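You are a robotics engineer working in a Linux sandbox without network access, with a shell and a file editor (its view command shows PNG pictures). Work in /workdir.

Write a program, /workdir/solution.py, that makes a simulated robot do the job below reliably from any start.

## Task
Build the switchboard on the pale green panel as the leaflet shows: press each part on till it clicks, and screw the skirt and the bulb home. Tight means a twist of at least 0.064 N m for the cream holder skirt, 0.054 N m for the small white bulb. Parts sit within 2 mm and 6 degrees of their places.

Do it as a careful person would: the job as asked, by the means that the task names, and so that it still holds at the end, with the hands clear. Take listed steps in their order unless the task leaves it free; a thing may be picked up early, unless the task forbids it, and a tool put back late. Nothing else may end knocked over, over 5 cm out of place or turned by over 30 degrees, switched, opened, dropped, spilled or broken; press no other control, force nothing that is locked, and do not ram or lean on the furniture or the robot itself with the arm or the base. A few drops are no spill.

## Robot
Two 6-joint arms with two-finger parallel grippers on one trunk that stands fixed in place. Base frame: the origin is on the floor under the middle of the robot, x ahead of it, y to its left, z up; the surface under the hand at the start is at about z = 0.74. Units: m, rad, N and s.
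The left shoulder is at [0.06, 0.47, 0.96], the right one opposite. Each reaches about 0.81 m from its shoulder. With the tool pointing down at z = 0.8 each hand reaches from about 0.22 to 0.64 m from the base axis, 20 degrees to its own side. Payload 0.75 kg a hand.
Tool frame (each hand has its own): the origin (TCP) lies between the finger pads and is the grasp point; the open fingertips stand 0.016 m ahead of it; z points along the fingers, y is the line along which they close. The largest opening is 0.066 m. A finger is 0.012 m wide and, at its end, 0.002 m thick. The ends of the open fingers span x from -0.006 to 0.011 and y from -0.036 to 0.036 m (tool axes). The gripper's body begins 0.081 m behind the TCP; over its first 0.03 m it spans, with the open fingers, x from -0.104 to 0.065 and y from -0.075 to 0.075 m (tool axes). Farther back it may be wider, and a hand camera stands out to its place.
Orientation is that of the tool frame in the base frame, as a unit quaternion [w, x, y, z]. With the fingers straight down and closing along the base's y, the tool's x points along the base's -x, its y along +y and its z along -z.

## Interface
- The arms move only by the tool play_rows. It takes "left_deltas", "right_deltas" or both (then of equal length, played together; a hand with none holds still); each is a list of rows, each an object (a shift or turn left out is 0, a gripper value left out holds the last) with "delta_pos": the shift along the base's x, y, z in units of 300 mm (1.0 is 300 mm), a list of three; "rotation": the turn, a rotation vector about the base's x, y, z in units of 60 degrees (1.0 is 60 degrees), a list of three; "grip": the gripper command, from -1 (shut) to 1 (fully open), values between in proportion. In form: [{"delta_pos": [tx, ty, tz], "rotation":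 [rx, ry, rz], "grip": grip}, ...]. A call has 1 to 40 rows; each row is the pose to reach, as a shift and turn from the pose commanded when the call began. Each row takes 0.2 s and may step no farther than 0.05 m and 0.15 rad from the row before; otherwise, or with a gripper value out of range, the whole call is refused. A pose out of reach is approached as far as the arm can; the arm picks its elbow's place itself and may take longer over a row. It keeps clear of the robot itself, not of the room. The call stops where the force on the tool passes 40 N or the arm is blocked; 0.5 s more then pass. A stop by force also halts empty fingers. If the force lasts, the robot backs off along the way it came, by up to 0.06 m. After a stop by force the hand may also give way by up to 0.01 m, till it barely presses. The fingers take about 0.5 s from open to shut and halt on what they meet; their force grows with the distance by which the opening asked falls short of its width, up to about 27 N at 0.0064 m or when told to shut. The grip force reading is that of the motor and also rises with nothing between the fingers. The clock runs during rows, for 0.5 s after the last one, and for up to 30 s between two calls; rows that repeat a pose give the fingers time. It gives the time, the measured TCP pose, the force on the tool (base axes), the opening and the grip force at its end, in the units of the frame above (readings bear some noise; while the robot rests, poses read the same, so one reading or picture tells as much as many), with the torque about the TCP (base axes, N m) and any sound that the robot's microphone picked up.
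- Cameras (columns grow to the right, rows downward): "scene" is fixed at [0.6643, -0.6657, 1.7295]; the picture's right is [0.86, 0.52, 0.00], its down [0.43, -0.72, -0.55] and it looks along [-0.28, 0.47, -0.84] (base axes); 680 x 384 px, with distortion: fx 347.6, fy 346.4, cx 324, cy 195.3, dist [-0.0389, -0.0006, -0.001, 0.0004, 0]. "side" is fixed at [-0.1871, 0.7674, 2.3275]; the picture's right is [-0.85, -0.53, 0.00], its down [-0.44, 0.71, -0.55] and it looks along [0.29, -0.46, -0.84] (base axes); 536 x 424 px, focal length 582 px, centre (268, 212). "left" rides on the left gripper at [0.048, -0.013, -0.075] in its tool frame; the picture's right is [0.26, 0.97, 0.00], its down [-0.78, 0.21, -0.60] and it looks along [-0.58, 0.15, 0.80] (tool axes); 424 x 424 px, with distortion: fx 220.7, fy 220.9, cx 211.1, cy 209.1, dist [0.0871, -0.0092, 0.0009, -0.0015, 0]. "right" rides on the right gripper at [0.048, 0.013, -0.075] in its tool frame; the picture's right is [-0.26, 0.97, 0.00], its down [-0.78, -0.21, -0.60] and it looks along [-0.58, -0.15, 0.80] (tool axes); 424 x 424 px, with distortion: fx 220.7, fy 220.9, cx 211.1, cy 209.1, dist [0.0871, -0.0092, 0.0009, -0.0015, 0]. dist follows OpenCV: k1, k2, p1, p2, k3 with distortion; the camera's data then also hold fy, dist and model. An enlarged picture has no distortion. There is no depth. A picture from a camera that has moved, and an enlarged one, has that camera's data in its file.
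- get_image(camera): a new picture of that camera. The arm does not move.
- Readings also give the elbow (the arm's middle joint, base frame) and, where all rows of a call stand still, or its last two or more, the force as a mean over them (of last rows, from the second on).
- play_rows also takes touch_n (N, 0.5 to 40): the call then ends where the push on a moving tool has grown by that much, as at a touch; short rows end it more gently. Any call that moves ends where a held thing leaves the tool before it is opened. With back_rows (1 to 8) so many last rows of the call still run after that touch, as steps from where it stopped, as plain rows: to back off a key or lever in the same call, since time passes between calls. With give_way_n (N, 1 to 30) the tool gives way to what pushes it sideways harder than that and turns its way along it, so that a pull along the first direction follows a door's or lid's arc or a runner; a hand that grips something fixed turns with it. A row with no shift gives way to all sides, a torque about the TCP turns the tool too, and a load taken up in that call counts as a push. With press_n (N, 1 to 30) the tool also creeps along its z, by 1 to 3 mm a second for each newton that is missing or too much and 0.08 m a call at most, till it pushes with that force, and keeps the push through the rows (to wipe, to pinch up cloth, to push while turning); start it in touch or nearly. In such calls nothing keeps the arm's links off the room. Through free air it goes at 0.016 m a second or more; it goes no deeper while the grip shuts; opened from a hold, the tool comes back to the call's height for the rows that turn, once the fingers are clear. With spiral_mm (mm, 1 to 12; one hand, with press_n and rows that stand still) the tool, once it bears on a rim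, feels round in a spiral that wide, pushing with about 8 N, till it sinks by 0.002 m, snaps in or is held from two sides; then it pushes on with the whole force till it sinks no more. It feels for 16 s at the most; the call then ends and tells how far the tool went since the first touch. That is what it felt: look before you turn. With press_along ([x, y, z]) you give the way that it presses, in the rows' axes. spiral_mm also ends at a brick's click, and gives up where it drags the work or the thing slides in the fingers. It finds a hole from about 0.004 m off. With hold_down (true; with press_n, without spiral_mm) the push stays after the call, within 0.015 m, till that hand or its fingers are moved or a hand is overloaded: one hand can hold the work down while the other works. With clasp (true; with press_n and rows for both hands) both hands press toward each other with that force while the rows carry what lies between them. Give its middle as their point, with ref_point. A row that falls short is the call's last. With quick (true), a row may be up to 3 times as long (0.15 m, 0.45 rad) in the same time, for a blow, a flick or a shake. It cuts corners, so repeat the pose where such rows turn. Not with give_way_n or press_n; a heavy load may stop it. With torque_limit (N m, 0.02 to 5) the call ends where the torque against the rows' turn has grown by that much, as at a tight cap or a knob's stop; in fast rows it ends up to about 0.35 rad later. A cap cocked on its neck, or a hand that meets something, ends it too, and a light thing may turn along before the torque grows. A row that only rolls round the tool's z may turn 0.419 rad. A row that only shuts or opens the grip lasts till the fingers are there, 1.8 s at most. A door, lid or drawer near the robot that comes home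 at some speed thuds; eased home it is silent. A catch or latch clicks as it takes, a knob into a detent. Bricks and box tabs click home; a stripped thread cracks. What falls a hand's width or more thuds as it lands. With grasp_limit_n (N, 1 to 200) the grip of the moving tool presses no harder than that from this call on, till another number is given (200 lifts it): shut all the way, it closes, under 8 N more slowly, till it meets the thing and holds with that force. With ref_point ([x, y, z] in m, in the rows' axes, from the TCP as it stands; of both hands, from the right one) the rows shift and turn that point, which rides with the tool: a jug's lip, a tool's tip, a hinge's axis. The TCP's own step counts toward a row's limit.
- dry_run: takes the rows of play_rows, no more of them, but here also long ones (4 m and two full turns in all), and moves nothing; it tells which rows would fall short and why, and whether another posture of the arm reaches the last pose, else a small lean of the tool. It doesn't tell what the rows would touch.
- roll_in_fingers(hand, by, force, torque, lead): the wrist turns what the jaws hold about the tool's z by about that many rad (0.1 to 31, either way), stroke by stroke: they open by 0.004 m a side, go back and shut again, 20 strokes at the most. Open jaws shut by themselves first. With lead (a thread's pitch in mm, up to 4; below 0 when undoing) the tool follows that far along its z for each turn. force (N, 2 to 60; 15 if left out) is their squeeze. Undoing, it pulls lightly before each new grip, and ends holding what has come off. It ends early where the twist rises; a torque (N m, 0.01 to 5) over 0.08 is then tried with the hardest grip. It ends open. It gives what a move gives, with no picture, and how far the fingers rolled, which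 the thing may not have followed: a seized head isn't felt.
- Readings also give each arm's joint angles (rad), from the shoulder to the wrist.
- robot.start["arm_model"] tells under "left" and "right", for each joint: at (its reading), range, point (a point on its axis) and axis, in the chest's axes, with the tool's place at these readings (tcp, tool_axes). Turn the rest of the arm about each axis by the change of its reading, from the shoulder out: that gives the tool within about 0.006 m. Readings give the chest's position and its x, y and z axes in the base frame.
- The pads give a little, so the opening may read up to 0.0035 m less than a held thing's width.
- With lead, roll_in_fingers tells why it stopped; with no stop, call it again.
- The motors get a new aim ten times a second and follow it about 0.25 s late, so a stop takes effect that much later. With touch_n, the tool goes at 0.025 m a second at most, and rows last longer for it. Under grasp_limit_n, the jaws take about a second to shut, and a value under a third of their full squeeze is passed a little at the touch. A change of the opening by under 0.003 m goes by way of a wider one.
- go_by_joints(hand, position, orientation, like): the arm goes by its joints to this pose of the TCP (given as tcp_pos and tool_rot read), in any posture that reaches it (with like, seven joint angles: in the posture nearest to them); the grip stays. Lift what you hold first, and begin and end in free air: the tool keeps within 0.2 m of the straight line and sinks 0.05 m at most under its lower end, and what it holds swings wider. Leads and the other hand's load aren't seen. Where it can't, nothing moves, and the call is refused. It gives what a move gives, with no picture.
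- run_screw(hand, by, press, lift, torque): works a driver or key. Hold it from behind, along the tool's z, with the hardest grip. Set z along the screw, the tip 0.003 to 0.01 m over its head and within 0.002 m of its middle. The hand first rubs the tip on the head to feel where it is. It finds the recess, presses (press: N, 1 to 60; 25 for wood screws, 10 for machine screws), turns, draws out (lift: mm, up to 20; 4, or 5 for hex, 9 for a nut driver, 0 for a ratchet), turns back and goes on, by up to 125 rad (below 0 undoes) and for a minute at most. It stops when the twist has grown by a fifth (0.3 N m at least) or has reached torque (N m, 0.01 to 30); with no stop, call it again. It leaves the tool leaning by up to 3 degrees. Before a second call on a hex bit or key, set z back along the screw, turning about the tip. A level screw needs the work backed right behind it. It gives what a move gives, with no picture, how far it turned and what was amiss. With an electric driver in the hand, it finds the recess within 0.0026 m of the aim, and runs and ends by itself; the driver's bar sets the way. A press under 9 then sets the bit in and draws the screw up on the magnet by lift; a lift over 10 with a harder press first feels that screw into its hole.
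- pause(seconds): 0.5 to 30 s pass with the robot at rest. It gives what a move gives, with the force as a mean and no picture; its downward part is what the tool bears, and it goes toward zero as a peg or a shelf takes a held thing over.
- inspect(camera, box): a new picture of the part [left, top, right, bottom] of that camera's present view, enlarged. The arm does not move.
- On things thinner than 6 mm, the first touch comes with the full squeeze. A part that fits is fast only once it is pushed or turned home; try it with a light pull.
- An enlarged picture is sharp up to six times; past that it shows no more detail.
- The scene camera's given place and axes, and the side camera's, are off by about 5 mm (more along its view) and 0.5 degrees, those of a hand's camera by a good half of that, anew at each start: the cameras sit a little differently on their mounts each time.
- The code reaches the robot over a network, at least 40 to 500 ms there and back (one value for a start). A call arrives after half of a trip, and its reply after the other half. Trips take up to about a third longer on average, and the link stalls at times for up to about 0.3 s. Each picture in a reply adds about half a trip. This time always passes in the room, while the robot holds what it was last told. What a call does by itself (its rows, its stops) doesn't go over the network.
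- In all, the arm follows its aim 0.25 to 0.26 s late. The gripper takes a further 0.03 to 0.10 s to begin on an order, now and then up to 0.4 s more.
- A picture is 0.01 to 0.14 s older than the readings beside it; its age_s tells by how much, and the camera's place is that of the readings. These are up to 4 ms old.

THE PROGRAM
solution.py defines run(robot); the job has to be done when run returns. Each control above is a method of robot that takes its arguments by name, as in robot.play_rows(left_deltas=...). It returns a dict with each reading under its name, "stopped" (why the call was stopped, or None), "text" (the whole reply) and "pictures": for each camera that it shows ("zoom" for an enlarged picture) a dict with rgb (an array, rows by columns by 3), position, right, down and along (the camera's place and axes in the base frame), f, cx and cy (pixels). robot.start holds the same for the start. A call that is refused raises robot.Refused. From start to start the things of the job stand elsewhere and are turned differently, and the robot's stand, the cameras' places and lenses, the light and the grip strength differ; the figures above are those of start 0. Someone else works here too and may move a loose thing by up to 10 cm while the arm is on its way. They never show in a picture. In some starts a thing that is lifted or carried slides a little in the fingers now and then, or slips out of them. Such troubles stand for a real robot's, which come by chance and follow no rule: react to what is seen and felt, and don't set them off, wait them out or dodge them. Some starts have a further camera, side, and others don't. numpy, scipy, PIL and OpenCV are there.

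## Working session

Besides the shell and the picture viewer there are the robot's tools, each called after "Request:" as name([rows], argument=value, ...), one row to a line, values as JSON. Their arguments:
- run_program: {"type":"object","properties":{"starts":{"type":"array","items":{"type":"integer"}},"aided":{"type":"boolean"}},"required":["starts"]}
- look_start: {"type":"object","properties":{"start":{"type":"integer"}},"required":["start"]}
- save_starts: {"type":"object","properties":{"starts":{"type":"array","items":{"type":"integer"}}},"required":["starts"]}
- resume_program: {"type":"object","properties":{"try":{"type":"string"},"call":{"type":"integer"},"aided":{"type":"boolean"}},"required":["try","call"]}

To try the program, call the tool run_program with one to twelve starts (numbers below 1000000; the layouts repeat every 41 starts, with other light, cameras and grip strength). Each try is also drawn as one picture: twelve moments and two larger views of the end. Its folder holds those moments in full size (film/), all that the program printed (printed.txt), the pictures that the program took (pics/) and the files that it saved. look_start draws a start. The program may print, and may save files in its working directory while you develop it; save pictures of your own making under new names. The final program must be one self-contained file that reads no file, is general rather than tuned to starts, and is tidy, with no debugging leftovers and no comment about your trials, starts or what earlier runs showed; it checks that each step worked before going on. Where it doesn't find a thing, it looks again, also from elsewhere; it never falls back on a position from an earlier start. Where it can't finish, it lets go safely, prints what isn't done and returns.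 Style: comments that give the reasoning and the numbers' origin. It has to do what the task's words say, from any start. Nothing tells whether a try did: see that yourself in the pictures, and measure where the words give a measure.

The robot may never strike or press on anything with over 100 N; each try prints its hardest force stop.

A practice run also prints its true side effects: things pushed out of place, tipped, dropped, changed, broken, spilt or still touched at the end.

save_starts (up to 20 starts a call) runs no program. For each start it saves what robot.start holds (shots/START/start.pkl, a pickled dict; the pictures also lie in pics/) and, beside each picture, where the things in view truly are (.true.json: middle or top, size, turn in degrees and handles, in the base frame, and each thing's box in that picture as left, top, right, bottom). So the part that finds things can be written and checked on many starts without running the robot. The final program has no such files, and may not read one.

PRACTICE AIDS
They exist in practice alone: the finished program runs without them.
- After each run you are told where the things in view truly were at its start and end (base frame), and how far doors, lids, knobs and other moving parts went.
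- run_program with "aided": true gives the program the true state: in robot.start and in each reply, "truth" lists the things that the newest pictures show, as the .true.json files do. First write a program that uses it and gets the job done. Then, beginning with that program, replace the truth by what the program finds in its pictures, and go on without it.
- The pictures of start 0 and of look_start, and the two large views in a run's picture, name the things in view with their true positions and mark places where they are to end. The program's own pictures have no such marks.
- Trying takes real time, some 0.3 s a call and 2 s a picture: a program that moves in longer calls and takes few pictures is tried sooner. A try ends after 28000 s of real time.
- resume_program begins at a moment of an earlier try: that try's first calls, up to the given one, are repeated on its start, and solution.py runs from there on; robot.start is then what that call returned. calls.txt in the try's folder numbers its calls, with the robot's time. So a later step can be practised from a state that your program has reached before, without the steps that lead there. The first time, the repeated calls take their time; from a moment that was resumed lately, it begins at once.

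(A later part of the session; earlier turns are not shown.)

```bash
cd /workdir; cat src/b_arm.py; cat dev/harness.py; cat dev/m_job.py; cat dev/why.py
```

```text
# ---------------------------------------------------------------------------------------------
# The arms
# ---------------------------------------------------------------------------------------------

# Link lengths from robot.start["arm_model"]. The left arm is the right one with joints 1, 4 and
# 6 counted the other way round, so one set of formulas serves both.
UPPER_ARM, ELBOW_BEND = np.hypot(0.06, 0.3), np.arctan2(0.06, 0.3)
FOREARM, HAND = 0.3, 0.1998
# The joints' ranges, less room for calibration offsets and lag. The elbow and the wrist pitch
# also keep off their straight positions, where friction alone reads as 40 N.
JOINT_LOW = np.array([-2.9, -1.7, 0.74, -2.9, 0.25, -2.9])
JOINT_HIGH = np.array([2.9, 1.21, 2.9, 2.9, 2.1, 2.9])
# Friction and the arm's weight leave each joint off its aim: by the first row after it has moved
# forward, by the second after it has moved back. Small steps to and fro show these figures,
# which only start the running estimate in Arm.
LAG = np.array([[-0.14, -0.49, 0.2, -0.11, -0.08, -0.08], [0.14, 0.27, 0.7, 0.11, 0.2, 0.08]]) * DEG
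# The shoulder lags by this much more for each metre that the wrist is out from it.
LOAD_LAG = np.array([[0, 1.6, 0, 0, 0, 0], [0, 4.74, 0, 0, 0, 0]]) * DEG
# The arm trembles as it moves, so in steps smaller than these a joint lags less than that.
TREMBLE = np.array([0.05, 0.02, 0.15, 0.15, 0.18, 0.12]) * DEG
# The servos' stiffness in N m a radian, from the force readings against the joints' deflection.
# At the panel this makes the hand press with about 0.6 N for each millimetre that it aims lower.
STIFFNESS = np.array([100, 200, 240, 45, 45, 10])
SINKING = np.array([0, 1, 0, 0, 0, 0])
DOWNWARD = np.diag([-1.0, 1.0, -1.0])
FULL_OPENING = 0.066


def forward(q, shoulder):
    """Tool pose(s) at joint angles q."""
    q = np.moveaxis(np.asarray(q, float), -1, 0)
    upper, fore = q[1] + ELBOW_BEND, q[1] + q[2]
    out = UPPER_ARM * np.sin(upper) + FOREARM * np.sin(fore)
    wrist = np.stack([out * np.cos(q[0]), out * np.sin(q[0]),
                      UPPER_ARM * np.cos(upper) + FOREARM * np.cos(fore)], -1)
    rotation = spin(2, q[0]) @ spin(1, fore) @ spin(2, q[3]) @ spin(1, q[4]) @ spin(2, q[5])
    return frame(rotation, shoulder + wrist + HAND * rotation[..., 2])


def backward(tool, shoulder):
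    """Joint angles (elbow up, wrist pitched down) for tool pose(s); too far gives a straight arm."""
    x, y, z = np.moveaxis(tool[..., :3, 3] - HAND * tool[..., :3, 2] - shoulder, -1, 0)
    cosine = (x * x + y * y + z * z - UPPER_ARM ** 2 - FOREARM ** 2) / (2 * UPPER_ARM * FOREARM)
    elbow = np.arccos(np.clip(cosine, -1, 1))
    upper = (np.arctan2(np.hypot(x, y), z)
             - np.arctan2(FOREARM * np.sin(elbow), UPPER_ARM + FOREARM * np.cos(elbow)))
    waist = np.arctan2(y, x)
    m = np.swapaxes(spin(2, waist) @ spin(1, upper + elbow), -1, -2) @ tool[..., :3, :3]
    return np.stack([waist, upper - ELBOW_BEND, elbow + ELBOW_BEND,
                     np.arctan2(m[..., 1, 2], m[..., 0, 2]),
                     np.arccos(np.clip(m[..., 2, 2], -1, 1)),
                     np.arctan2(m[..., 2, 1], -m[..., 2, 0])], -1)


def grip_for(opening):
    return float(np.clip(2 * opening / FULL_OPENING - 1, -1, 1))


class Trouble(Exception):
    """A step has gone wrong in a way that another try may put right."""


class Missing(Trouble):
    """A part is not in the seat that it was put in."""

    def __init__(self, thing):
        super().__init__(f"the {thing.name} is not in its seat as it should be")
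        self.thing = thing


class Stuck(Trouble):
    """No hand can get at a loose part."""

    def __init__(self, thing):
        super().__init__(f"no grasp takes the {thing.name}")
        self.thing = thing


class Arm:
    """One arm, addressed in true joint angles: the readings plus the calibrated offsets."""

    def __init__(self, robot, name):
        self.robot, self.name = robot, name
        self.side = 1 if name == "left" else -1
        start = robot.start
        self.shoulder = np.array(start["arm_model"][name]["point"][1]) + start["chest position"]
        self.lens, self.snaps, self.pops = start["pictures"][name], 0, 0
        self.note(start)
        self.given_mount = inverse(self.read_pose) @ camera_pose(self.lens)
        self.mount = self.given_mount
        self.offsets = np.zeros(6)
        self.base = np.eye(4)
        self.aim, self.aim_known = self.read.copy(), False
        self.grip = 1.0
        self.lag = LAG.copy()

    def note(self, reply):
        """Take over the readings of a reply."""
        def value(key):
            return np.array(reply[f"{self.name}_{key}"], float)

        rotation = Rotation.from_quat(np.roll(value("tool_rot"), -1)).as_matrix()
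        self.read_pose = frame(rotation, value("tcp_pos"))
        self.read = backward(self.read_pose, self.shoulder)
        self.force, self.torque = value("ft_force"), value("wrist_torque")
        self.width, self.squeeze = float(value("width")), float(value("finger_force"))
        self.reply = reply
        self.listen(reply)

    def listen(self, reply):
        """A catch snaps as it takes, and pops as it lets go."""
        heard = " ".join(line for line in reply["text"].splitlines() if line.startswith("heard"))
        self.snaps += heard.count("snap")
        self.pops += heard.count("pop")

    # ----- kinematics

    @property
    def q(self):
        return self.read + self.offsets

    @property
    def pose(self):
        return self.pose_at(self.q)

    def pose_at(self, q):
        return self.base @ forward(q, self.shoulder)

    def joints_for(self, tool):
        return backward(inverse(self.base) @ tool, self.shoulder)

    def room(self, q):
        """How far (rad) joint angles are from the nearest limit; below 0 they are out of range."""
        read = q - self.offsets
        return np.minimum(read - JOINT_LOW, JOINT_HIGH - read).min(-1)

    def jacobian(self, q):
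        here, moved = self.pose_at(q), self.pose_at(q + 1e-6 * np.eye(6))
        return np.hstack([moved[:, :3, 3] - here[:3, 3],
                          turn_vector(moved[:, :3, :3] @ here[:3, :3].T)]).T / 1e-6

    # ----- moving

    def play(self, aims, grips=None, **options):
        """Send the joint aims as rows, splitting steps that are too long for one row."""
        grips = [self.grip] * len(aims) if grips is None else grips
        steps, last = [], self.aim
        for aim, grip in zip(aims, grips):
            distance, angle = gap(forward(last, self.shoulder), forward(aim, self.shoulder))
            count = int(max(distance / 0.046, angle / 0.138)) + 1
            steps += [(last + (aim - last) * (k + 1) / count, grip) for k in range(count)]
            last = aim
        for first in range(0, len(steps), 40):
            origin, rows = forward(self.aim, self.shoulder), []
            for aim, grip in steps[first:first + 40]:
                tool = forward(aim, self.shoulder)
                rotation = turn_vector(tool[:3, :3] @ origin[:3, :3].T)
                rows.append({"delta_pos": ((tool[:3, 3] - origin[:3, 3]) / 0.3).tolist(),
                             "rotation": (rotation / (60 * DEG)).tolist(), "grip": float(grip)})
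            self.note(self.robot.play_rows(**{f"{self.name}_deltas": rows}, **options))
            self.aim, self.grip = aim, grip
            trace(self)  #DEV
            if self.reply["stopped"] or "out of reach" in self.reply["text"]:
                # The robot has dropped the rest of the rows; it now aims about where it is.
                self.aim, self.aim_known = self.read - self.lag_after(0), False
                return self.reply["stopped"] or "out of reach"
        return None

    def lag_after(self, ways, q=None):
        """The lag of joints that have moved forward (1), back (-1) or not at all (0)."""
        _, shoulder, elbow, *_ = self.q if q is None else q
        lag = self.lag + LOAD_LAG * (UPPER_ARM * np.sin(shoulder + ELBOW_BEND) + FOREARM * np.sin(shoulder + elbow))
        return (lag[0] * (1 + ways) + lag[1] * (1 - ways)) / 2

    def aims_for(self, path, ways=0):
        """Aims that lead each joint by its lag, and the way each joint moves last."""
        aims, last = [], self.q
        for q in path:
            ways, last = np.clip(ways + (q - last) / TREMBLE, -1, 1), q
            aims.append(q - self.offsets - self.lag_after(ways, q))
        return aims, ways

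    def follow(self, path, rest=1, opening=None, free=True):
        """Go along true joint angles, then stand still for `rest` rows.

        A move through free air also tells how the joints lag in this posture.
        """
        aims, ways = self.aims_for(path)
        aims += [aims[-1]] * rest
        stopped = self.play(aims, None if opening is None else [grip_for(opening)] * len(aims))
        if stopped:
            raise Trouble(stopped)
        if free and rest and self.aim_known:
            # About half of each surprise is mere tremble. The shoulder's band is so wide that
            # a move shows only the edge it has run along.
            shares = np.full((2, 6), 0.35)
            shares[:, 1] *= ways[1] == np.array([1, -1])
            self.lag += shares * np.clip(self.read - self.aim - self.lag_after(ways), -0.8 * DEG, 0.8 * DEG)

    def joint_line(self, start, goal):
        """Joint angles from start to goal, a row apart."""
        fine = start + np.linspace(0, 1, 9)[:, None] * (goal - start)
        tools = self.pose_at(fine)
        distance, angle = np.max([gap(a, b) for a, b in zip(tools, tools[1:])], 0) * 8
        count = int(max(distance / 0.038, angle / 0.115, np.abs(goal - start).max() / 0.2)) + 1
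        return [start + (goal - start) * (k + 1) / count for k in range(count)]

    def straight_line(self, start, goal, step=0.02):
        """Joint angles along a straight way of the tool."""
        distance, angle = gap(start, goal)
        count = int(max(distance / step, angle / 0.1)) + 1
        return list(self.joints_for(np.array([blend(start, goal, (k + 1) / count)
                                              for k in range(count)])))

    def move(self, goal, step=0.02, free=True):
        self.follow(self.straight_line(self.pose, goal, step), free=free)

    def open_to(self, opening, **options):
        """Move the fingers alone; 0 shuts them on what is between them."""
        self.play([self.aim] * 2, [grip_for(opening)] * 2, **options)

    def grip_gently(self, force):
        """Under 8 N the fingers close slowly, so they meet a seated part without jolting it."""
        self.open_to(0, grasp_limit_n=6)
        self.open_to(0, grasp_limit_n=force)

    def give(self, q):
        """The servos are springs: this much more aim pushes straight down with one newton."""
        return self.jacobian(q)[:3].T @ -UP / STIFFNESS

    def relax(self, push=0):
        """Aim about where the arm is, so that it won't spring when it lets go.

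        A push of a few newtons, which friction holds, keeps it from tugging at a catch.
        """
        aim = self.read - self.lag_after(0) + push * self.give(self.q)
        # Near 40 N the robot may have backed off unasked, and rows would count from there.
        if np.linalg.norm(self.force) > 37:
            self.jump(aim)
        else:
            self.play([aim])

    def raised(self, q, height):
        """Joint angles with the tool higher. The shoulder alone does it, which always works."""
        out = np.linalg.norm((self.pose_at(q)[:3, 3] - self.shoulder)[:2])
        return q - np.eye(6)[1] * height / max(out, 0.25)

    def astray(self, goal, point=np.zeros(3)):
        """Where a point of the tool is, counted from where it is at the goal."""
        return carry(self.pose - goal, point[None])[0]

    def steer(self, goal, point=np.zeros(3), free=True):
        """A step of a few millimetres, in which the point's place on the level matters most."""
        pose, jacobian = self.pose, self.jacobian(self.q)
        jacobian[:3] += np.cross(jacobian[3:].T, pose[:3, :3] @ point).T
        error = np.r_[-self.astray(goal, point), turn_vector(goal[:3, :3] @ pose[:3, :3].T)]
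        allowed = np.array([0.15 * MM, 0.15 * MM, 0.5 * MM, 0.5 * DEG, 0.5 * DEG, 0.3 * DEG])
        # The elbow is the least exact joint, so it is spared. The shoulder overshoots when it
        # turns back, so it is held still unless the tool is much too low.
        for shoulder in (1.5, 1e-4):
            effort = np.diag(1 / (np.array([1.5, shoulder, 0.5, 1.5, 1.5, 1.5]) * DEG))
            step = np.linalg.lstsq(np.vstack([jacobian / allowed[:, None], effort]),
                                   np.r_[error / allowed, np.zeros(6)], rcond=None)[0]
            if not -0.3 * DEG < step[1] < 0.03 * DEG:
                break
        self.follow([self.q + step], free=free)

    def settle(self, goal, point=np.zeros(3), within=0.7 * MM, tries=4):
        """Work off what friction left of the way, to `within` on the level and 1.5 mm in height."""
        for _ in range(tries):
            left = self.astray(goal, point)
            if np.linalg.norm(left[:2]) < within and -3 * MM < left[2] < 1.5 * MM and gap(self.pose, goal)[1] < 1.2 * DEG:
                break
            self.steer(goal, point)
        return np.linalg.norm(self.astray(goal, point))

    def jump(self, aim):
        """Go by the robot's own joint move, after which the aim is known exactly."""
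        tool = forward(aim, self.shoulder)
        like = np.insert(aim * [-self.side, 1, 1, -self.side, 1, -self.side], 2, 0)
        orientation = np.roll(Rotation.from_matrix(tool[:3, :3]).as_quat(), 1)
        self.note(self.robot.go_by_joints(hand=self.name, position=tool[:3, 3].tolist(),
                                          orientation=orientation.tolist(), like=like.tolist()))
        self.aim, self.aim_known = aim, True

    def regain_aim(self):
        """Rows count from the robot's aim, so any doubt about it would spoil all later moves."""
        if not self.aim_known:
            with contextlib.suppress(self.robot.Refused):
                self.jump(self.aim)

    # ----- looking

    def look(self, points=None, margin=1.15):
        """An enlarged picture round the given points (the whole view without them)."""
        size = self.lens["rgb"].shape[0]
        middle, half = np.full(2, size / 2), size / 2
        if points is not None:
            c = carry(inverse(self.pose @ self.mount), points)
            flat = np.clip(c[:, :2] / np.maximum(c[:, 2:], 1e-3), -1.2, 1.2)
            r2 = (flat ** 2).sum(1, keepdims=True)
            k1, k2 = self.lens["dist"][:2]
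            pixels = (flat * (1 + k1 * r2 + k2 * r2 ** 2) * self.lens["f"]
                      + [self.lens["cx"], self.lens["cy"]]).clip(0, size)
            # Enlarging more than six times adds no detail.
            half = np.clip(np.ptp(pixels, axis=0).max() / 2 * margin, size / 12, size / 2)
            middle = np.clip((pixels.min(0) + pixels.max(0)) / 2, half, size - half)
        box = np.clip(np.round(np.r_[middle - half, middle + half]), 0, size).astype(int)
        reply = self.robot.inspect(camera=self.name, box=box.tolist())
        picture = reply["pictures"]["zoom"]
        self.listen(reply)
        read = backward(camera_pose(picture) @ inverse(self.given_mount), self.shoulder)
        view = View(picture, self.pose_at(read + self.offsets) @ self.mount)
        view.read, view.tool, view.width = read, self.pose_at(read + self.offsets), self.width
        view.screens, view.doubt = carry_faces(view.tool, finger_faces(self.width)), 1.0 * MM
        return view
import pickle,time,os,sys,traceback,io
np.set_printoptions(precision=2,suppress=True,linewidth=200)
LOG=open('log.txt','w'); ST=dict(n=0,calls=0,t=0,t0=time.time())
def log(*a): print(*a,file=LOG,flush=True)
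def draw(shape,pose,v,im,screens=None):
    ids,m=shape.outline(carry(inverse(pose),v.eye[None])[0]); p=carry(pose,shape.edge_points[ids]); k=~hidden(p,v.eye,v.screens if screens is None else screens)
    for a,w in zip(v.project(p[k])[0],m[k]): cv2.circle(im,tuple(np.round(a.clip(-999,999)*16).astype(int)),12,(255,0,255) if w>.5 else (0,255,255),-1,cv2.LINE_AA,4)
def show(tag,view,items,*words,screens=None):
    ST['n']+=1; im=view.rgb.copy(); name='%03d_%s'%(ST['n'],tag)
    for s,p in items: draw(s,p,view,im,screens)
    cv2.imwrite('ov_'+name+'.jpg',im[...,::-1],[1,88]); log('   ',name,*words)
    pickle.dump(({k:x for k,x in view.__dict__.items() if k not in('tensor','odds')},[p for _,p in items]),open('v_'+name+'.pkl','wb'))
def show_found(job,views,found):
    words=['%s %.0f q%.2f (%.0f %.0f)'%(f.name,angle_between(f.pose[:3,2],UP)/DEG,f.quality,*f.middle[:2]*1e3) for f in found]
    for k,v in enumerate(views): show('see' if len(views)<3 else 'survey',v,[(f.kind.shape,f.pose) for f in found if v.contains(v.project(f.middle)[0],-30)],*(['; '.join(words)] if k==0 else [])) if k==0 or len(views)<3 else pickle.dump(({k:x for k,x in v.__dict__.items() if k not in('tensor','odds')},[]),open('v_%03d_survey%02d.pkl'%(ST['n'],k),'wb'))
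def change(a,b,shape): return '%s %s'%((carry(b,shape.middle[None])-carry(a,shape.middle[None]))[0]*1e3,turn_vector(b[:3,:3]@a[:3,:3].T)/DEG)
def extra(reply):
    return [l[:150] for l in reply['text'].split('\n') if not l.startswith(('left_','right_','chest','time','stops so far')) and 'joints allow' not in l]
def state(arm,grasp,seat,tag):
    d=inverse(seat)@arm.pose@inverse(grasp); log('    ',tag,(seat[:3,:3]@d[:3,3])*1e3,turn_vector(d[:3,:3])/DEG,arm.force,'%.1f'%(arm.width*1e3),extra(arm.reply))
def where():
    tb=sys.exc_info()[2]; fr=traceback.extract_tb(tb) if tb else traceback.extract_stack()
    return '>'.join(f.name for f in fr if f.filename.endswith('solution.py') and f.name not in('run','persist','<lambda>','do_step','f','where','play','follow','advance'))
class Counted:
    def __init__(s,r): s.r=r; s.start=r.start; s.Refused=r.Refused
    def __getattr__(s,n):
        def f(**k):
            if time.time()-ST['t0']>globals().get('CAP',3300): raise SystemError('dev time cap')
            out=getattr(s.r,n)(**k); ST['calls']+=1; ST['t']=out.get('time',ST['t'])
            if out.get('stopped') or 'heard' in out['text']: log('  !! call',ST['calls'],where(),extra(out))
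            if n=='inspect' and out.get('truth'):
                T=[t for t in out['truth'] if any(k in t['name'] for k in ('bulb','skirt','holder'))]
                if ST.get('screw'): log('      TRUTH',' | '.join('%s z%.1f..%.1f yaw %s tilt %s'%(t['name'].split()[-1],*np.array(t.get('foot_top_z',[0,0]))*1e3,t.get('yaw'),t.get('tilt')) for t in T))
            return out
        return f
def dump(job,tag):
    for a in job.arms: a.reply={k:x for k,x in a.reply.items() if k!='pictures'}
    b=io.BytesIO(); dd={k:x for k,x in job.__dict__.items() if k not in('kinds','planner','part','hold')}
    def pack(o):
        if isinstance(o,Counted): return ('robot',)
        if isinstance(o,Kind): return ('kind',next(n for n,k in job.kinds.items() if k is o))
        if isinstance(o,(Room,Thing,Solid)): return ('obj',type(o).__name__,{k:pack(x) for k,x in o.__dict__.items()})
        if isinstance(o,Arm): return ('arm',o.name)
        if isinstance(o,Step): return ('step',STEPS.index(o))
        if isinstance(o,list): return ('list',[pack(x) for x in o])
        return ('raw',o)
    pickle.dump((ST['calls'],{a.name:{k:pack(x) for k,x in a.__dict__.items()} for a in job.arms},{k:pack(x) for k,x in dd.items()}),open('state_%s.pkl'%tag,'wb'))
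    log('== state',tag,'call',ST['calls'],'t %.0f real %.0f'%(ST['t'],time.time()-ST['t0']))
def restore(robot,path):
    ST['calls'],arms,dd=pickle.load(open(path,'rb')); job=Job.__new__(Job); job.kinds=part_kinds(); A={n:Arm.__new__(Arm) for n in arms}
    def un(p):
        if p[0]=='robot': return robot
        if p[0]=='kind': return job.kinds[p[1]]
        if p[0]=='step': return STEPS[p[1]]
        if p[0]=='arm': return A[p[1]]
        if p[0]=='list': return [un(x) for x in p[1]]
        if p[0]=='obj': c=globals()[p[1]]; o=c.__new__(c); o.__dict__.update({k:un(x) for k,x in p[2].items()}); return o
        return p[1]
    for n,d in arms.items(): A[n].__dict__.update({k:un(x) for k,x in d.items()})
    job.__dict__.update({k:un(x) for k,x in dd.items()})
    if not hasattr(job.room,'table'):
        job.room.table=job.room.panel
        for a in A.values(): a.lag[:,1]=LAG[:,1]
    if 'wanted' in dd: job.steps=STEPS[19-len(job.__dict__.pop('wanted')):]; job.doubts={}
    return job
TRACE=open('trace.txt','w')
def trace(a):
    print(ST['calls'],a.side,int(sys._getframe(2).f_code.co_name=='press'),*np.round(np.r_[a.aim,a.read,a.force,a.torque,a.width,a.squeeze],5),file=TRACE,flush=True)
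def run(robot):
    import resource
    robot=Counted(robot); failed=[]
    try:
        if RESUME: job=restore(robot,'/workdir/runs/'+RESUME)
        else:
            job=Job(robot); job.prepare()
        for k in SUB:
            step=STEPS[k]
            if any(STEPS[j].seat==step.seat for j in failed): continue
            dump(job,'%02d'%k); ST['screw']=k in(16,18); log('=====',k,tuple(step[:2]))
            try: job.do_step(step)
            except Trouble as e:
                log('STEP FAILED',e); failed.append(k); job.due-=job.loose_catches; job.stand_clear()
                if job.hold or len(failed)>2: raise
        dump(job,'end'); job.stand_clear(); print('DONE',failed,job.doubts); log('DONE',failed,job.doubts)
    except Exception as e:
        log(traceback.format_exc()); print('FAILED',failed,repr(e)[:100])
    log('cpu %.0f real %.0f rss %.0f'%(time.process_time(),time.time()-ST['t0'],resource.getrusage(0).ru_maxrss/1e3))
import sys,os,re; sys.path.insert(0,'/workdir/dev'); os.chdir('/tmp')
import glob
for _f in sorted(glob.glob('/workdir/src/*.py')): exec(compile(open(_f).read(),_f,'exec'))
exec(open('/workdir/dev/harness.py').read())
def log(*a): print(*a)
def load(p): return restore(None,'/workdir/runs/'+p)
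def loadview(p):
    d,poses=pickle.load(open(glob.glob('/workdir/runs/'+p)[0],'rb')); v=View.__new__(View); v.__dict__.update(d); return v,poses
```

```bash
cd /workdir; cat src/g_plan.py; cat src/a_geometry.py | head -40; cat src/d_shapes.py | sed -n 1,60p
```

```text
# ---------------------------------------------------------------------------------------------
# Planning grasps
# ---------------------------------------------------------------------------------------------

# The middle of the patch on which the fingertips bear (tool frame).
PINCH = np.array([2.5, 0, 11]) * MM
# How much wider than the part the fingers stand to take it, and to let it go in its seat.
TAKING_GAP, LEAVING_GAP = 11 * MM, 5 * MM
# What setting a part down and taking it again costs, in the units of rate_poses.
REGRASP = 6.0
# A way to take a thing: `grasp` is the tool's pose counted from `pose`, which is one of the
# thing's look-alike poses.
Taking = collections.namedtuple("Taking", "cost arm pose grasp width opening rough")


class Grasps:
    """Ways to hold a kind of part: tool poses in its frame, with their widths and costs.

    The part's own symmetry gives the rest of them, such as those with the hand turned round.
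    """

    def __init__(self, kind):
        rows = [(pose, width, cost + 3 * rank) for rank, band in enumerate(kind.bands)
                for pose, width, cost in self.on_band(kind, *band)]
        self.poses, self.widths, self.costs = map(np.array, zip(*rows))
        keep = self.widths + TAKING_GAP <= FULL_OPENING
        for width in np.unique(self.widths):
            which = self.widths == width
            own = clearance(self.poses[which], hand_at(width + 4 * MM), kind.solids(np.eye(4)))
            keep[which] &= own > 0.8 * MM
        self.poses, self.widths, self.costs = self.poses[keep], self.widths[keep], self.costs[keep]

    @staticmethod
    def on_band(kind, half_x, half_y, low, high):
        heights = np.linspace(low + 4.5 * MM, high - 2 * MM, 3 if high - low > 10 * MM else 2)
        faces = [(0, half_y, half_x), (np.pi / 2, half_x, half_y)][:2 if len(kind.turns) == 2 else 1]
        for (azimuth, half, length), lean, z in itertools.product(faces, np.arange(-180, 180, 7.5), heights):
            rotation = spin(2, azimuth) @ spin(1, lean * DEG) @ DOWNWARD
            # A thin round part that lies is gripped above its axis, or the tips would meet the table.
            share = 0.45 if not kind.shape.rounded else 0.35 * (length < 10 * MM)
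            for aside in {0, -share * length, share * length}:
                point = spin(2, azimuth) @ [aside, 0, z]
                # A deep grip across the narrow side, over the middle, is the steadiest.
                cost = (z - heights[0]) / (12 * MM) + 2.5 * (aside != 0) + 0.8 * (half > length)
                yield frame(rotation, point - rotation @ PINCH), 2 * half, cost


def way_out(tools):
    """The direction nearest to straight up along which open fingers leave what is between them."""
    closing = tools[..., :3, 1]
    return unit(UP - closing * closing[..., 2:])


def rate_poses(arm, tools, openings, solids):
    """What working at each of the tool poses costs; infinite where the arm or hand can't be."""
    costs = np.full(len(tools), np.inf)
    # Beyond 60 degrees of lean the hand meets the table, and so it does rolled by 40 degrees.
    ids = np.flatnonzero((tools[:, 2, 2] < -0.47) & (np.abs(tools[:, 2, 1]) < 0.64))
    q = arm.joints_for(tools[ids])
    room = np.minimum(arm.room(q), arm.room(arm.joints_for(shifted(tools[ids], 0.03 * UP))) + 0.02)
    fits = (room > 0.02) & (np.abs(q[:, 3]) < 1.9)
    ids, q, room = ids[fits], q[fits], room[fits]
    # Near a straight elbow or wrist the arm is less exact and reads more friction.
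    costs[ids] = (3 * (1 + tools[ids, 2, 2]) + 12 * tools[ids, 2, 1] ** 2 + 0.4 * q[:, 3] ** 2
                  + 8 * np.maximum(0.15 - room, 0) + 6 * np.maximum(0.55 - q[:, 4], 0)
                  + 4 * np.maximum(1.0 - q[:, 2], 0))
    body = clearance(tools[ids], HAND_BODY, solids, 16 * MM)
    costs[ids] += np.where(body > 4 * MM, 3 * (1 - body / (16 * MM)) ** 2, np.inf)
    ids = ids[np.isfinite(costs[ids])]
    for opening in np.unique(openings[ids]):
        which = ids[openings[ids] == opening]
        tips = clearance(tools[which], fingers_at(opening), solids, 5 * MM)
        costs[which] += np.where(tips > 0.8 * MM, 4 * (1 - tips / (5 * MM)) ** 2, np.inf)
    return costs


def rate_places(arm, kind, places, grasps, openings, solids):
    """For each place of a part and each grasp: the least cost, and which of its turns has it."""
    costs = []
    for some in np.array_split(places, len(places) // 16 + 1):
        tools = (some[:, None] @ kind.turns)[:, :, None] @ grasps
        spread = np.broadcast_to(openings, tools.shape[:3]).ravel()
        costs.append(rate_poses(arm, tools.reshape(-1, 4, 4), spread, solids).reshape(tools.shape[:3]))
    costs = np.concatenate(costs)
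    return costs.min(1), costs.argmin(1)


def levelled(thing):
    """A round part's pose, turned about its own axis so that its x is level."""
    if not thing.kind.shape.rounded:
        return thing.pose
    return thing.pose @ frame(spin(2, np.arctan2(-thing.pose[2, 0], thing.pose[2, 1])))


def rough_grasps(thing):
    """Tool poses on the middle or on either end of a thing that the planned grasps can't get at.

    They close on any two opposite sides, up to 48 degrees askew. Also gives the widths, the
    openings and the costs.
    """
    pose, shape, rows = levelled(thing), thing.kind.shape, []
    middle, sizes = shape.spots.mean(0), shape.high - shape.low
    longest = sizes.argmax()
    skew, side, lean, rise = np.reshape(np.meshgrid(
        np.arange(-48, 49, 8) * DEG, (0, np.pi), np.arange(-60, 61, 2.5) * DEG, (0, 3 * MM)), (4, -1))
    sides = [(axis, 0) for axis in range(3)] + [(0, roll * DEG) for roll in (-24, -12, 12, 24) * shape.rounded]
    for (axis, roll), share in itertools.product(sides, (0.5, 0.17, 0.83, 0.1, 0.9)):
        closing = pose[:3, :3] @ spin(2, roll)[:, axis]
        if abs(closing[2]) > 0.6 or share != 0.5 and (axis == longest or sizes[longest] < 30 * MM):
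            continue
        point = middle.copy()
        if share != 0.5:
            point[longest] = shape.low[longest] + share * sizes[longest]
        section = np.abs(shape.edge_points - point)[:, longest] < (np.inf if axis == longest else 5 * MM)
        width, across = np.ptp(shape.edge_points[section, axis]), unit(np.cross(closing, -UP))
        rotations = (spin(2, skew) @ np.c_[across, closing, np.cross(across, closing)]
                     @ spin(2, side) @ spin(1, lean))
        openings = askew_width(width, 1.1 * skew) + TAKING_GAP
        rows.append((frame(rotations, carry(pose, point[None]) + rise[:, None] * UP - rotations @ PINCH),
                     np.full(len(skew), width), np.minimum(openings, FULL_OPENING),
                     6 * np.abs(skew) + rise / (3 * MM) + 9 * abs(share - 0.5)
                     + np.maximum(openings - FULL_OPENING, 0) / MM))
    return map(np.concatenate, zip(*rows))


def askew_width(width, skew):
    """The opening that a part needs askew, between fingertips that are 9 mm wide."""
    return (width + 9 * MM * np.abs(np.sin(skew))) / np.cos(skew)


def squared(grasp, shape, width, opening):
    """The grasp once the fingers have turned the part toward them as far as their opening shows."""
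    closing, pinch = grasp[:3, 1], carry(grasp, PINCH[None])[0]
    sides = np.array([unit(closing * [1, 1, 0]), UP]) if shape.rounded else np.eye(3)
    # Far askew, it is the width that tells which sides the fingers have met.
    sizes = (shape.high - shape.low)[[0, 2] if shape.rounded else [0, 1, 2]]
    side = sides[(np.abs(sides @ closing) - 0.2 * (np.abs(sizes - width) > 8 * MM)).argmax()]
    side = side * np.sign(side @ closing)
    skews = np.linspace(0, angle_between(closing, side), 25)
    # The pads give by about 2 mm.
    left = skews[np.abs(askew_width(width, skews) - opening - 2 * MM).argmin()]
    rotation = turn(unit(np.cross(closing, side)) * (skews[-1] - left)) @ grasp[:3, :3]
    return frame(rotation, pinch - rotation @ PINCH)


def free_spots(arms, room, thing, rng):
    """Bare, flat places (x, y) to set the thing down on: some for both arms, some for each."""
    radius = thing.kind.shape.radius
    # This range keeps 26 mm from the table's edge, and off the cables.
    local = rng.uniform((-0.146, -0.52, 0), (0.2, 0.33, 0), (5000, 3))
    spots = carry(room.table, local)
    spots[:, 2] = room.floor(spots)
    rim = room.floor(spots[:, None] + (radius + 4 * MM) * spin(2, np.arange(8) * np.pi / 4)[:, 0])
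    solids = [s for name, s in room.fixtures().items() if name not in ("table", "board")]
    solids += [s for t in room.things if t is not thing for s in t.kind.solids(t.pose)]
    free = np.min([solid.distance(spots + 6 * MM * UP) for solid in solids], 0) - radius
    good = (np.ptp(rim, axis=1) < 1 * MM) & (free > 10 * MM) & (spots[:, 2] < room.panel[2, 3] - 5 * MM)
    spots, crowding = spots[good, :2], np.maximum(45 * MM - free[good], 0)
    # At 0.43 m from its shoulder a hand can lean to all sides; beyond 0.6 m only outward.
    astray = np.abs([np.linalg.norm(spots - arm.shoulder[:2], axis=1) - 0.43 for arm in arms])
    astray += 6 * np.maximum(astray - 0.17, 0)
    chosen, taken = [], np.zeros(len(spots))
    for awkward in [astray.max(0)] * 4 + list(astray) * 2:
        chosen.append(spots[(awkward + 3 * crowding + taken).argmin()])
        taken += np.linalg.norm(spots - chosen[-1], axis=1) < 50 * MM
    return np.array(chosen)


class Planner:
    """The cheapest way of one thing to its seat, if need be by way of places on the table.

    Setting it down and taking it again hands it to the other arm, turns it, or, with the hand
    leaning first one way and then the other, stands it up.
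    """

    def __init__(self, arms, room, thing, seat, rng):
        self.arms, self.room, self.thing, self.rng = arms, room, thing, rng
        self.kind, self.grasps = thing.kind, Grasps(thing.kind)
        self.solids = {arm: room.solids(arm, thing) for arm in arms}
        self.spots = self.places = self.to_go = ()
        # For each arm and grasp, what the rest of the way costs once the thing is held so.
        self.holding = {arm: self.rate_seat(arm, seat, self.grasps.poses, self.grasps.widths)[0]
                        + self.grasps.costs / 2 for arm in arms}

    def rate(self, arm, places, grasps, openings):
        return rate_places(arm, self.kind, places, grasps, openings, self.solids[arm])

    def rate_seat(self, arm, seat, grasps, widths):
        """At the seat a leaning hand costs extra: it is softer there, and presses less straight."""
        costs, turns = self.rate(arm, seat[None], grasps, widths + LEAVING_GAP)
        q = arm.joints_for(seat @ self.kind.turns[turns[0]] @ grasps)
        costs = costs[0] + 14 * (1 + grasps[:, 2, 2]) + 12 * (np.sin(q[:, 3]) * np.sin(q[:, 4])) ** 2
        if self.thing.name == "bulb":
            # Its globe hides its cap from a camera that looks down more steeply than 56 degrees.
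            camera = carry(grasps, arm.mount[None, :3, 3])[:, 0]
            costs += 25 * np.maximum(34 * DEG - angle_between(camera, UP), 0)
        return costs, turns[0]

    def laid_out(self, rotations):
        """The thing's poses in each of the attitudes on each of the free spots."""
        return resting(self.kind.shape, np.tile(rotations, (len(self.spots), 1, 1)),
                       np.repeat(self.spots, len(rotations), 0), self.room)

    def add_places(self):
        """Lay out the places on the table, and the cost from each of them to the seat."""
        kind, grasps, up = self.kind, self.grasps, self.thing.pose[2, 2]
        rotations = list(spin(2, np.arange(0, 360 / len(kind.turns), 15) * DEG))
        for rest in kind.rests[1:2] * int(up < 0.8) + kind.rests[-1:] * int(up < -0.9):
            rotations += list(spin(2, np.arange(0, 360, 30) * DEG) @ rest)
        self.spots = free_spots(self.arms, self.room, self.thing, self.rng)
        self.places = self.laid_out(rotations)
        there = np.hstack([self.rate(arm, self.places, grasps.poses, grasps.widths + TAKING_GAP)[0]
                           + grasps.costs / 2 for arm in self.arms])
        holding = np.hstack([self.holding[arm] for arm in self.arms])
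        for _ in range(5):
            self.to_go = REGRASP + (there + holding).min(1)
            holding = np.minimum(holding, (there + self.to_go[:, None]).min(0))
        self.holding = dict(zip(self.arms, np.split(holding, len(self.arms))))

    def taking(self):
        """The cheapest way to take the thing where it lies."""
        grasps, pose, choices = self.grasps, levelled(self.thing), []
        for arm in self.arms:
            costs, turns = self.rate(arm, pose[None], grasps.poses, grasps.widths + TAKING_GAP)
            costs = costs[0] + grasps.costs / 2 + self.holding[arm]
            k = costs.argmin()
            choices.append(Taking(costs[k], arm, pose @ self.kind.turns[turns[0, k]], grasps.poses[k],
                                  grasps.widths[k], grasps.widths[k] + TAKING_GAP, False))
        cheapest = min(choice.cost for choice in choices)
        if cheapest > REGRASP + 4 and not len(self.places):
            self.add_places()
            return self.taking()
        if cheapest > 6 * REGRASP:
            tools, widths, openings, extra = rough_grasps(self.thing)
            for arm in self.arms:
                costs = rate_poses(arm, tools, openings, self.room.solids(arm)) + extra + 6 * REGRASP
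                k = costs.argmin()
                choices.append(Taking(costs[k], arm, pose, inverse(pose) @ tools[k], widths[k], openings[k], True))
        choice = min(choices, key=lambda choice: choice.cost)
        if not np.isfinite(choice.cost):
            raise Stuck(self.thing)
        log('  plan', choice.arm.name, 'total %.1f' % choice.cost, 'ROUGH %.1f' % cheapest if choice.rough else '', 'pinch', carry(choice.grasp, PINCH[None])[0] * 1e3, 'lean %.0f in part %.0f' % (angle_between((choice.pose @ choice.grasp)[:3, 2], -UP) / DEG, angle_between(choice.grasp[:3, 2], -UP) / DEG), 'w %.0f open %.0f' % (choice.width * 1e3, choice.opening * 1e3))  #DEV
        return choice

    def placing(self, hold, seat=None, to_stay=False):
        """Where the thing goes next as it is really held, and whether that is the seat.

        A thing that is to stay there a while keeps off the strip where parts change hands.
        """
        arm, grasp, width, direct = hold.arm, hold.grasp, max(hold.width, hold.arm.width * (hold.arm.grip < 0)), np.inf
        if seat is not None:
            (direct,), turned = self.rate_seat(arm, seat, grasp[None], np.array([width]))
        if direct > REGRASP + 2 and not len(self.places):
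            self.add_places()
        if len(self.places):
            # If nothing else will do, the part goes down tilted as it is. If it has slid till the
            # fingertips stand out below it, it has to drop a little.
            places = np.r_[self.places, self.laid_out(spin(2, np.arange(0, 360, 30) * DEG) @ hold.pose[:3, :3])]
            to_go = np.r_[np.minimum(self.to_go, 60), np.full(len(places) - len(self.places), 80)]
            to_go += 70 * to_stay * (np.abs(places[:, 1, 3]) < 0.25)
            drops = np.repeat([0, 3, 6, 10], len(places))
            places = shifted(np.tile(places, (4, 1, 1)), drops[:, None] * MM * UP)
            costs, turns = self.rate(arm, places, grasp[None], np.array([min(width + TAKING_GAP, FULL_OPENING)]))
            costs = costs[:, 0] + np.tile(to_go, 4) + 2 * drops
            k = costs.argmin()
            log('  place: direct %.1f via %.1f (%.1f) drop %d' % (direct, costs[k], to_go[k % len(to_go)], drops[k]), places[k, :3, 3], 'up %.1f' % places[k, 2, 2])  #DEV
            if costs[k] < direct:
                return places[k] @ self.kind.turns[turns[k, 0]], False
        if not np.isfinite(direct):
            raise Trouble(f"no place for the {self.thing.name} as it is held")
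        return seat @ self.kind.turns[turned[0]], True


def find_way(arm, goal, points, solids):
    """Joint angles, a row apart, that take the points (tool frame) clear of the solids to the goal.

    It should keep 18 mm from them; only straight over its two ends may there be as little room
    as there is at those. The lowest such way wins, so that a part that slips has not far to fall.
    """
    start, best = arm.q, (np.inf, 0, None)
    ends = arm.pose_at(np.array([start, goal]))
    tight = clearance(ends, points, solids)
    tight -= 0.15 * np.abs(tight) + 0.5 * MM

    def shortfall(path):
        tools = arm.pose_at(path)
        aside = np.linalg.norm(tools[:, None, :2, 3] - ends[:, :2, 3], axis=2)
        need = np.minimum((tight + 0.4 * np.maximum(aside - 12 * MM, 0)).min(1), 18 * MM)
        room = clearance(tools, points, solids, 18 * MM)
        touches = room.min() < min(*tight, 3 * MM)
        return np.linalg.norm(np.maximum(need - room, 0)) + touches, touches

    # Going 25 mm higher is worth it for a millimetre more room.
    heights = (0, 0.025, 0.05, 0.09, 0.14, 0.22)
    for price, first, last, fold in sorted((0.04 * (first + last + 0.3 * fold), first, last, fold)
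                                           for first in heights for last in heights for fold in (0, 0.35, 0.7)):
        if price >= best[0]:
            break
        corners = np.array([start, arm.raised(start, first), arm.raised(goal, last), goal])
        # Folding the elbow draws the hand in, away from the leaflet.
        middle = corners[1:3].mean(0) + fold * np.array([0, -0.6, 1, 0, -0.4, 0])
        corners = np.insert(corners, 2, np.clip(middle, JOINT_LOW, JOINT_HIGH) if fold else middle, 0)
        fine = np.vstack([np.linspace(a, b, int(np.abs(b - a).max() / 0.025) + 2)
                          for a, b in zip(corners, corners[1:])])
        if price + shortfall(fine[::5])[0] < best[0]:
            short, touches = shortfall(fine)
            best = min(best, (price + short, touches, corners), key=lambda entry: entry[0])
    _, touches, corners = best
    if touches:
        raise Trouble("no free way for the hand")
    return [q for a, b in zip(corners, corners[1:]) if (a != b).any() for q in arm.joint_line(a, b)] or [goal]
import collections
import contextlib
import copy
import itertools

import cv2
import numpy as np
from scipy.optimize import least_squares
from scipy.spatial.transform import Rotation

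MM = 0.001
DEG = np.pi / 180
UP = np.array([0.0, 0.0, 1.0])


# ---------------------------------------------------------------------------------------------
# Poses and pictures
# ---------------------------------------------------------------------------------------------

def spin(axis, angle):
    """Turn about the x (0), y (1) or z (2) axis; `angle` may be an array."""
    angle = np.asarray(angle, float)
    i, j = (axis + 1) % 3, (axis + 2) % 3
    m = np.zeros(angle.shape + (3, 3))
    m[..., axis, axis] = 1
    m[..., i, i] = m[..., j, j] = np.cos(angle)
    m[..., j, i] = np.sin(angle)
    m[..., i, j] = -m[..., j, i]
    return m


def turn(vector):
    return Rotation.from_rotvec(vector).as_matrix()


def turn_vector(matrix):
    return Rotation.from_matrix(matrix).as_rotvec()


def frame(rotation=np.eye(3), position=(0, 0, 0)):
# ---------------------------------------------------------------------------------------------
# Shapes
# ---------------------------------------------------------------------------------------------

def loft(loops):
    """The flat faces (band, face, 4, 3) between loops of corners that are given in mm."""
    low, high = np.array(loops[:-1]) * MM, np.array(loops[1:]) * MM
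    return np.stack([low, np.roll(low, -1, 1), np.roll(high, -1, 1), high], 2)


def sweep(rings, at=(0, 0)):
    """Flat faces through a list of rings, from the middle of the underside to that of the top.

    A ring is (radius, z) or (half length, half width, z) in mm. A word among them names the
    colour of the faces that follow. Gives corners (band, face, 4, 3), colours and roundness.
    """
    loops, colours, rounded = [], [], False
    for ring in rings:
        if isinstance(ring, str):
            colour = ring
            continue
        rounded = len(ring) == 2
        angles = np.arange(24) * np.pi / 12
        outline = (np.c_[np.cos(angles), np.sin(angles)] * 1.004 if rounded
                   else np.array([(1, 1), (-1, 1), (-1, -1), (1, -1)]))
        loops.append(np.c_[outline * np.maximum(ring[:-1], 1e-3) + at, np.full(len(outline), ring[-1])])
        colours.append(colour)
    return loft(loops), colours[1:], rounded


def face_normals(faces):
    """Normals as long as the faces' areas."""
    return np.cross(faces[..., 2, :] - faces[..., 0, :], faces[..., 3, :] - faces[..., 1, :]) / 2


def hidden(points, eye, faces, slack=0.6 * MM):
    """Which points lie behind one of the faces, as seen from the eye."""
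    corners, normals = faces - eye, face_normals(faces)
    level = (corners[:, 0] * normals).sum(1)
    corners, normals, level = corners[level < 0], normals[level < 0], level[level < 0]
    rays = (points - eye) - slack * unit(points - eye)
    behind = rays @ normals.T < level
    for k in range(4):
        behind &= rays @ np.cross(corners[:, k], corners[:, k - 1]).T >= 0
    return behind.any(1)


def spread_directions(count):
    k = np.arange(count) + 0.5
    z, angle = 1 - 2 * k / count, k * np.pi * (3 - 5 ** 0.5)
    return np.c_[np.sqrt(1 - z * z) * np.cos(angle), np.sqrt(1 - z * z) * np.sin(angle), z]


DIRECTIONS = spread_directions(160)


class Shape:
    """A part's surface, sampled along its edges and over its faces. z is up when it is seated."""

    def __init__(self, *sweeps):
```

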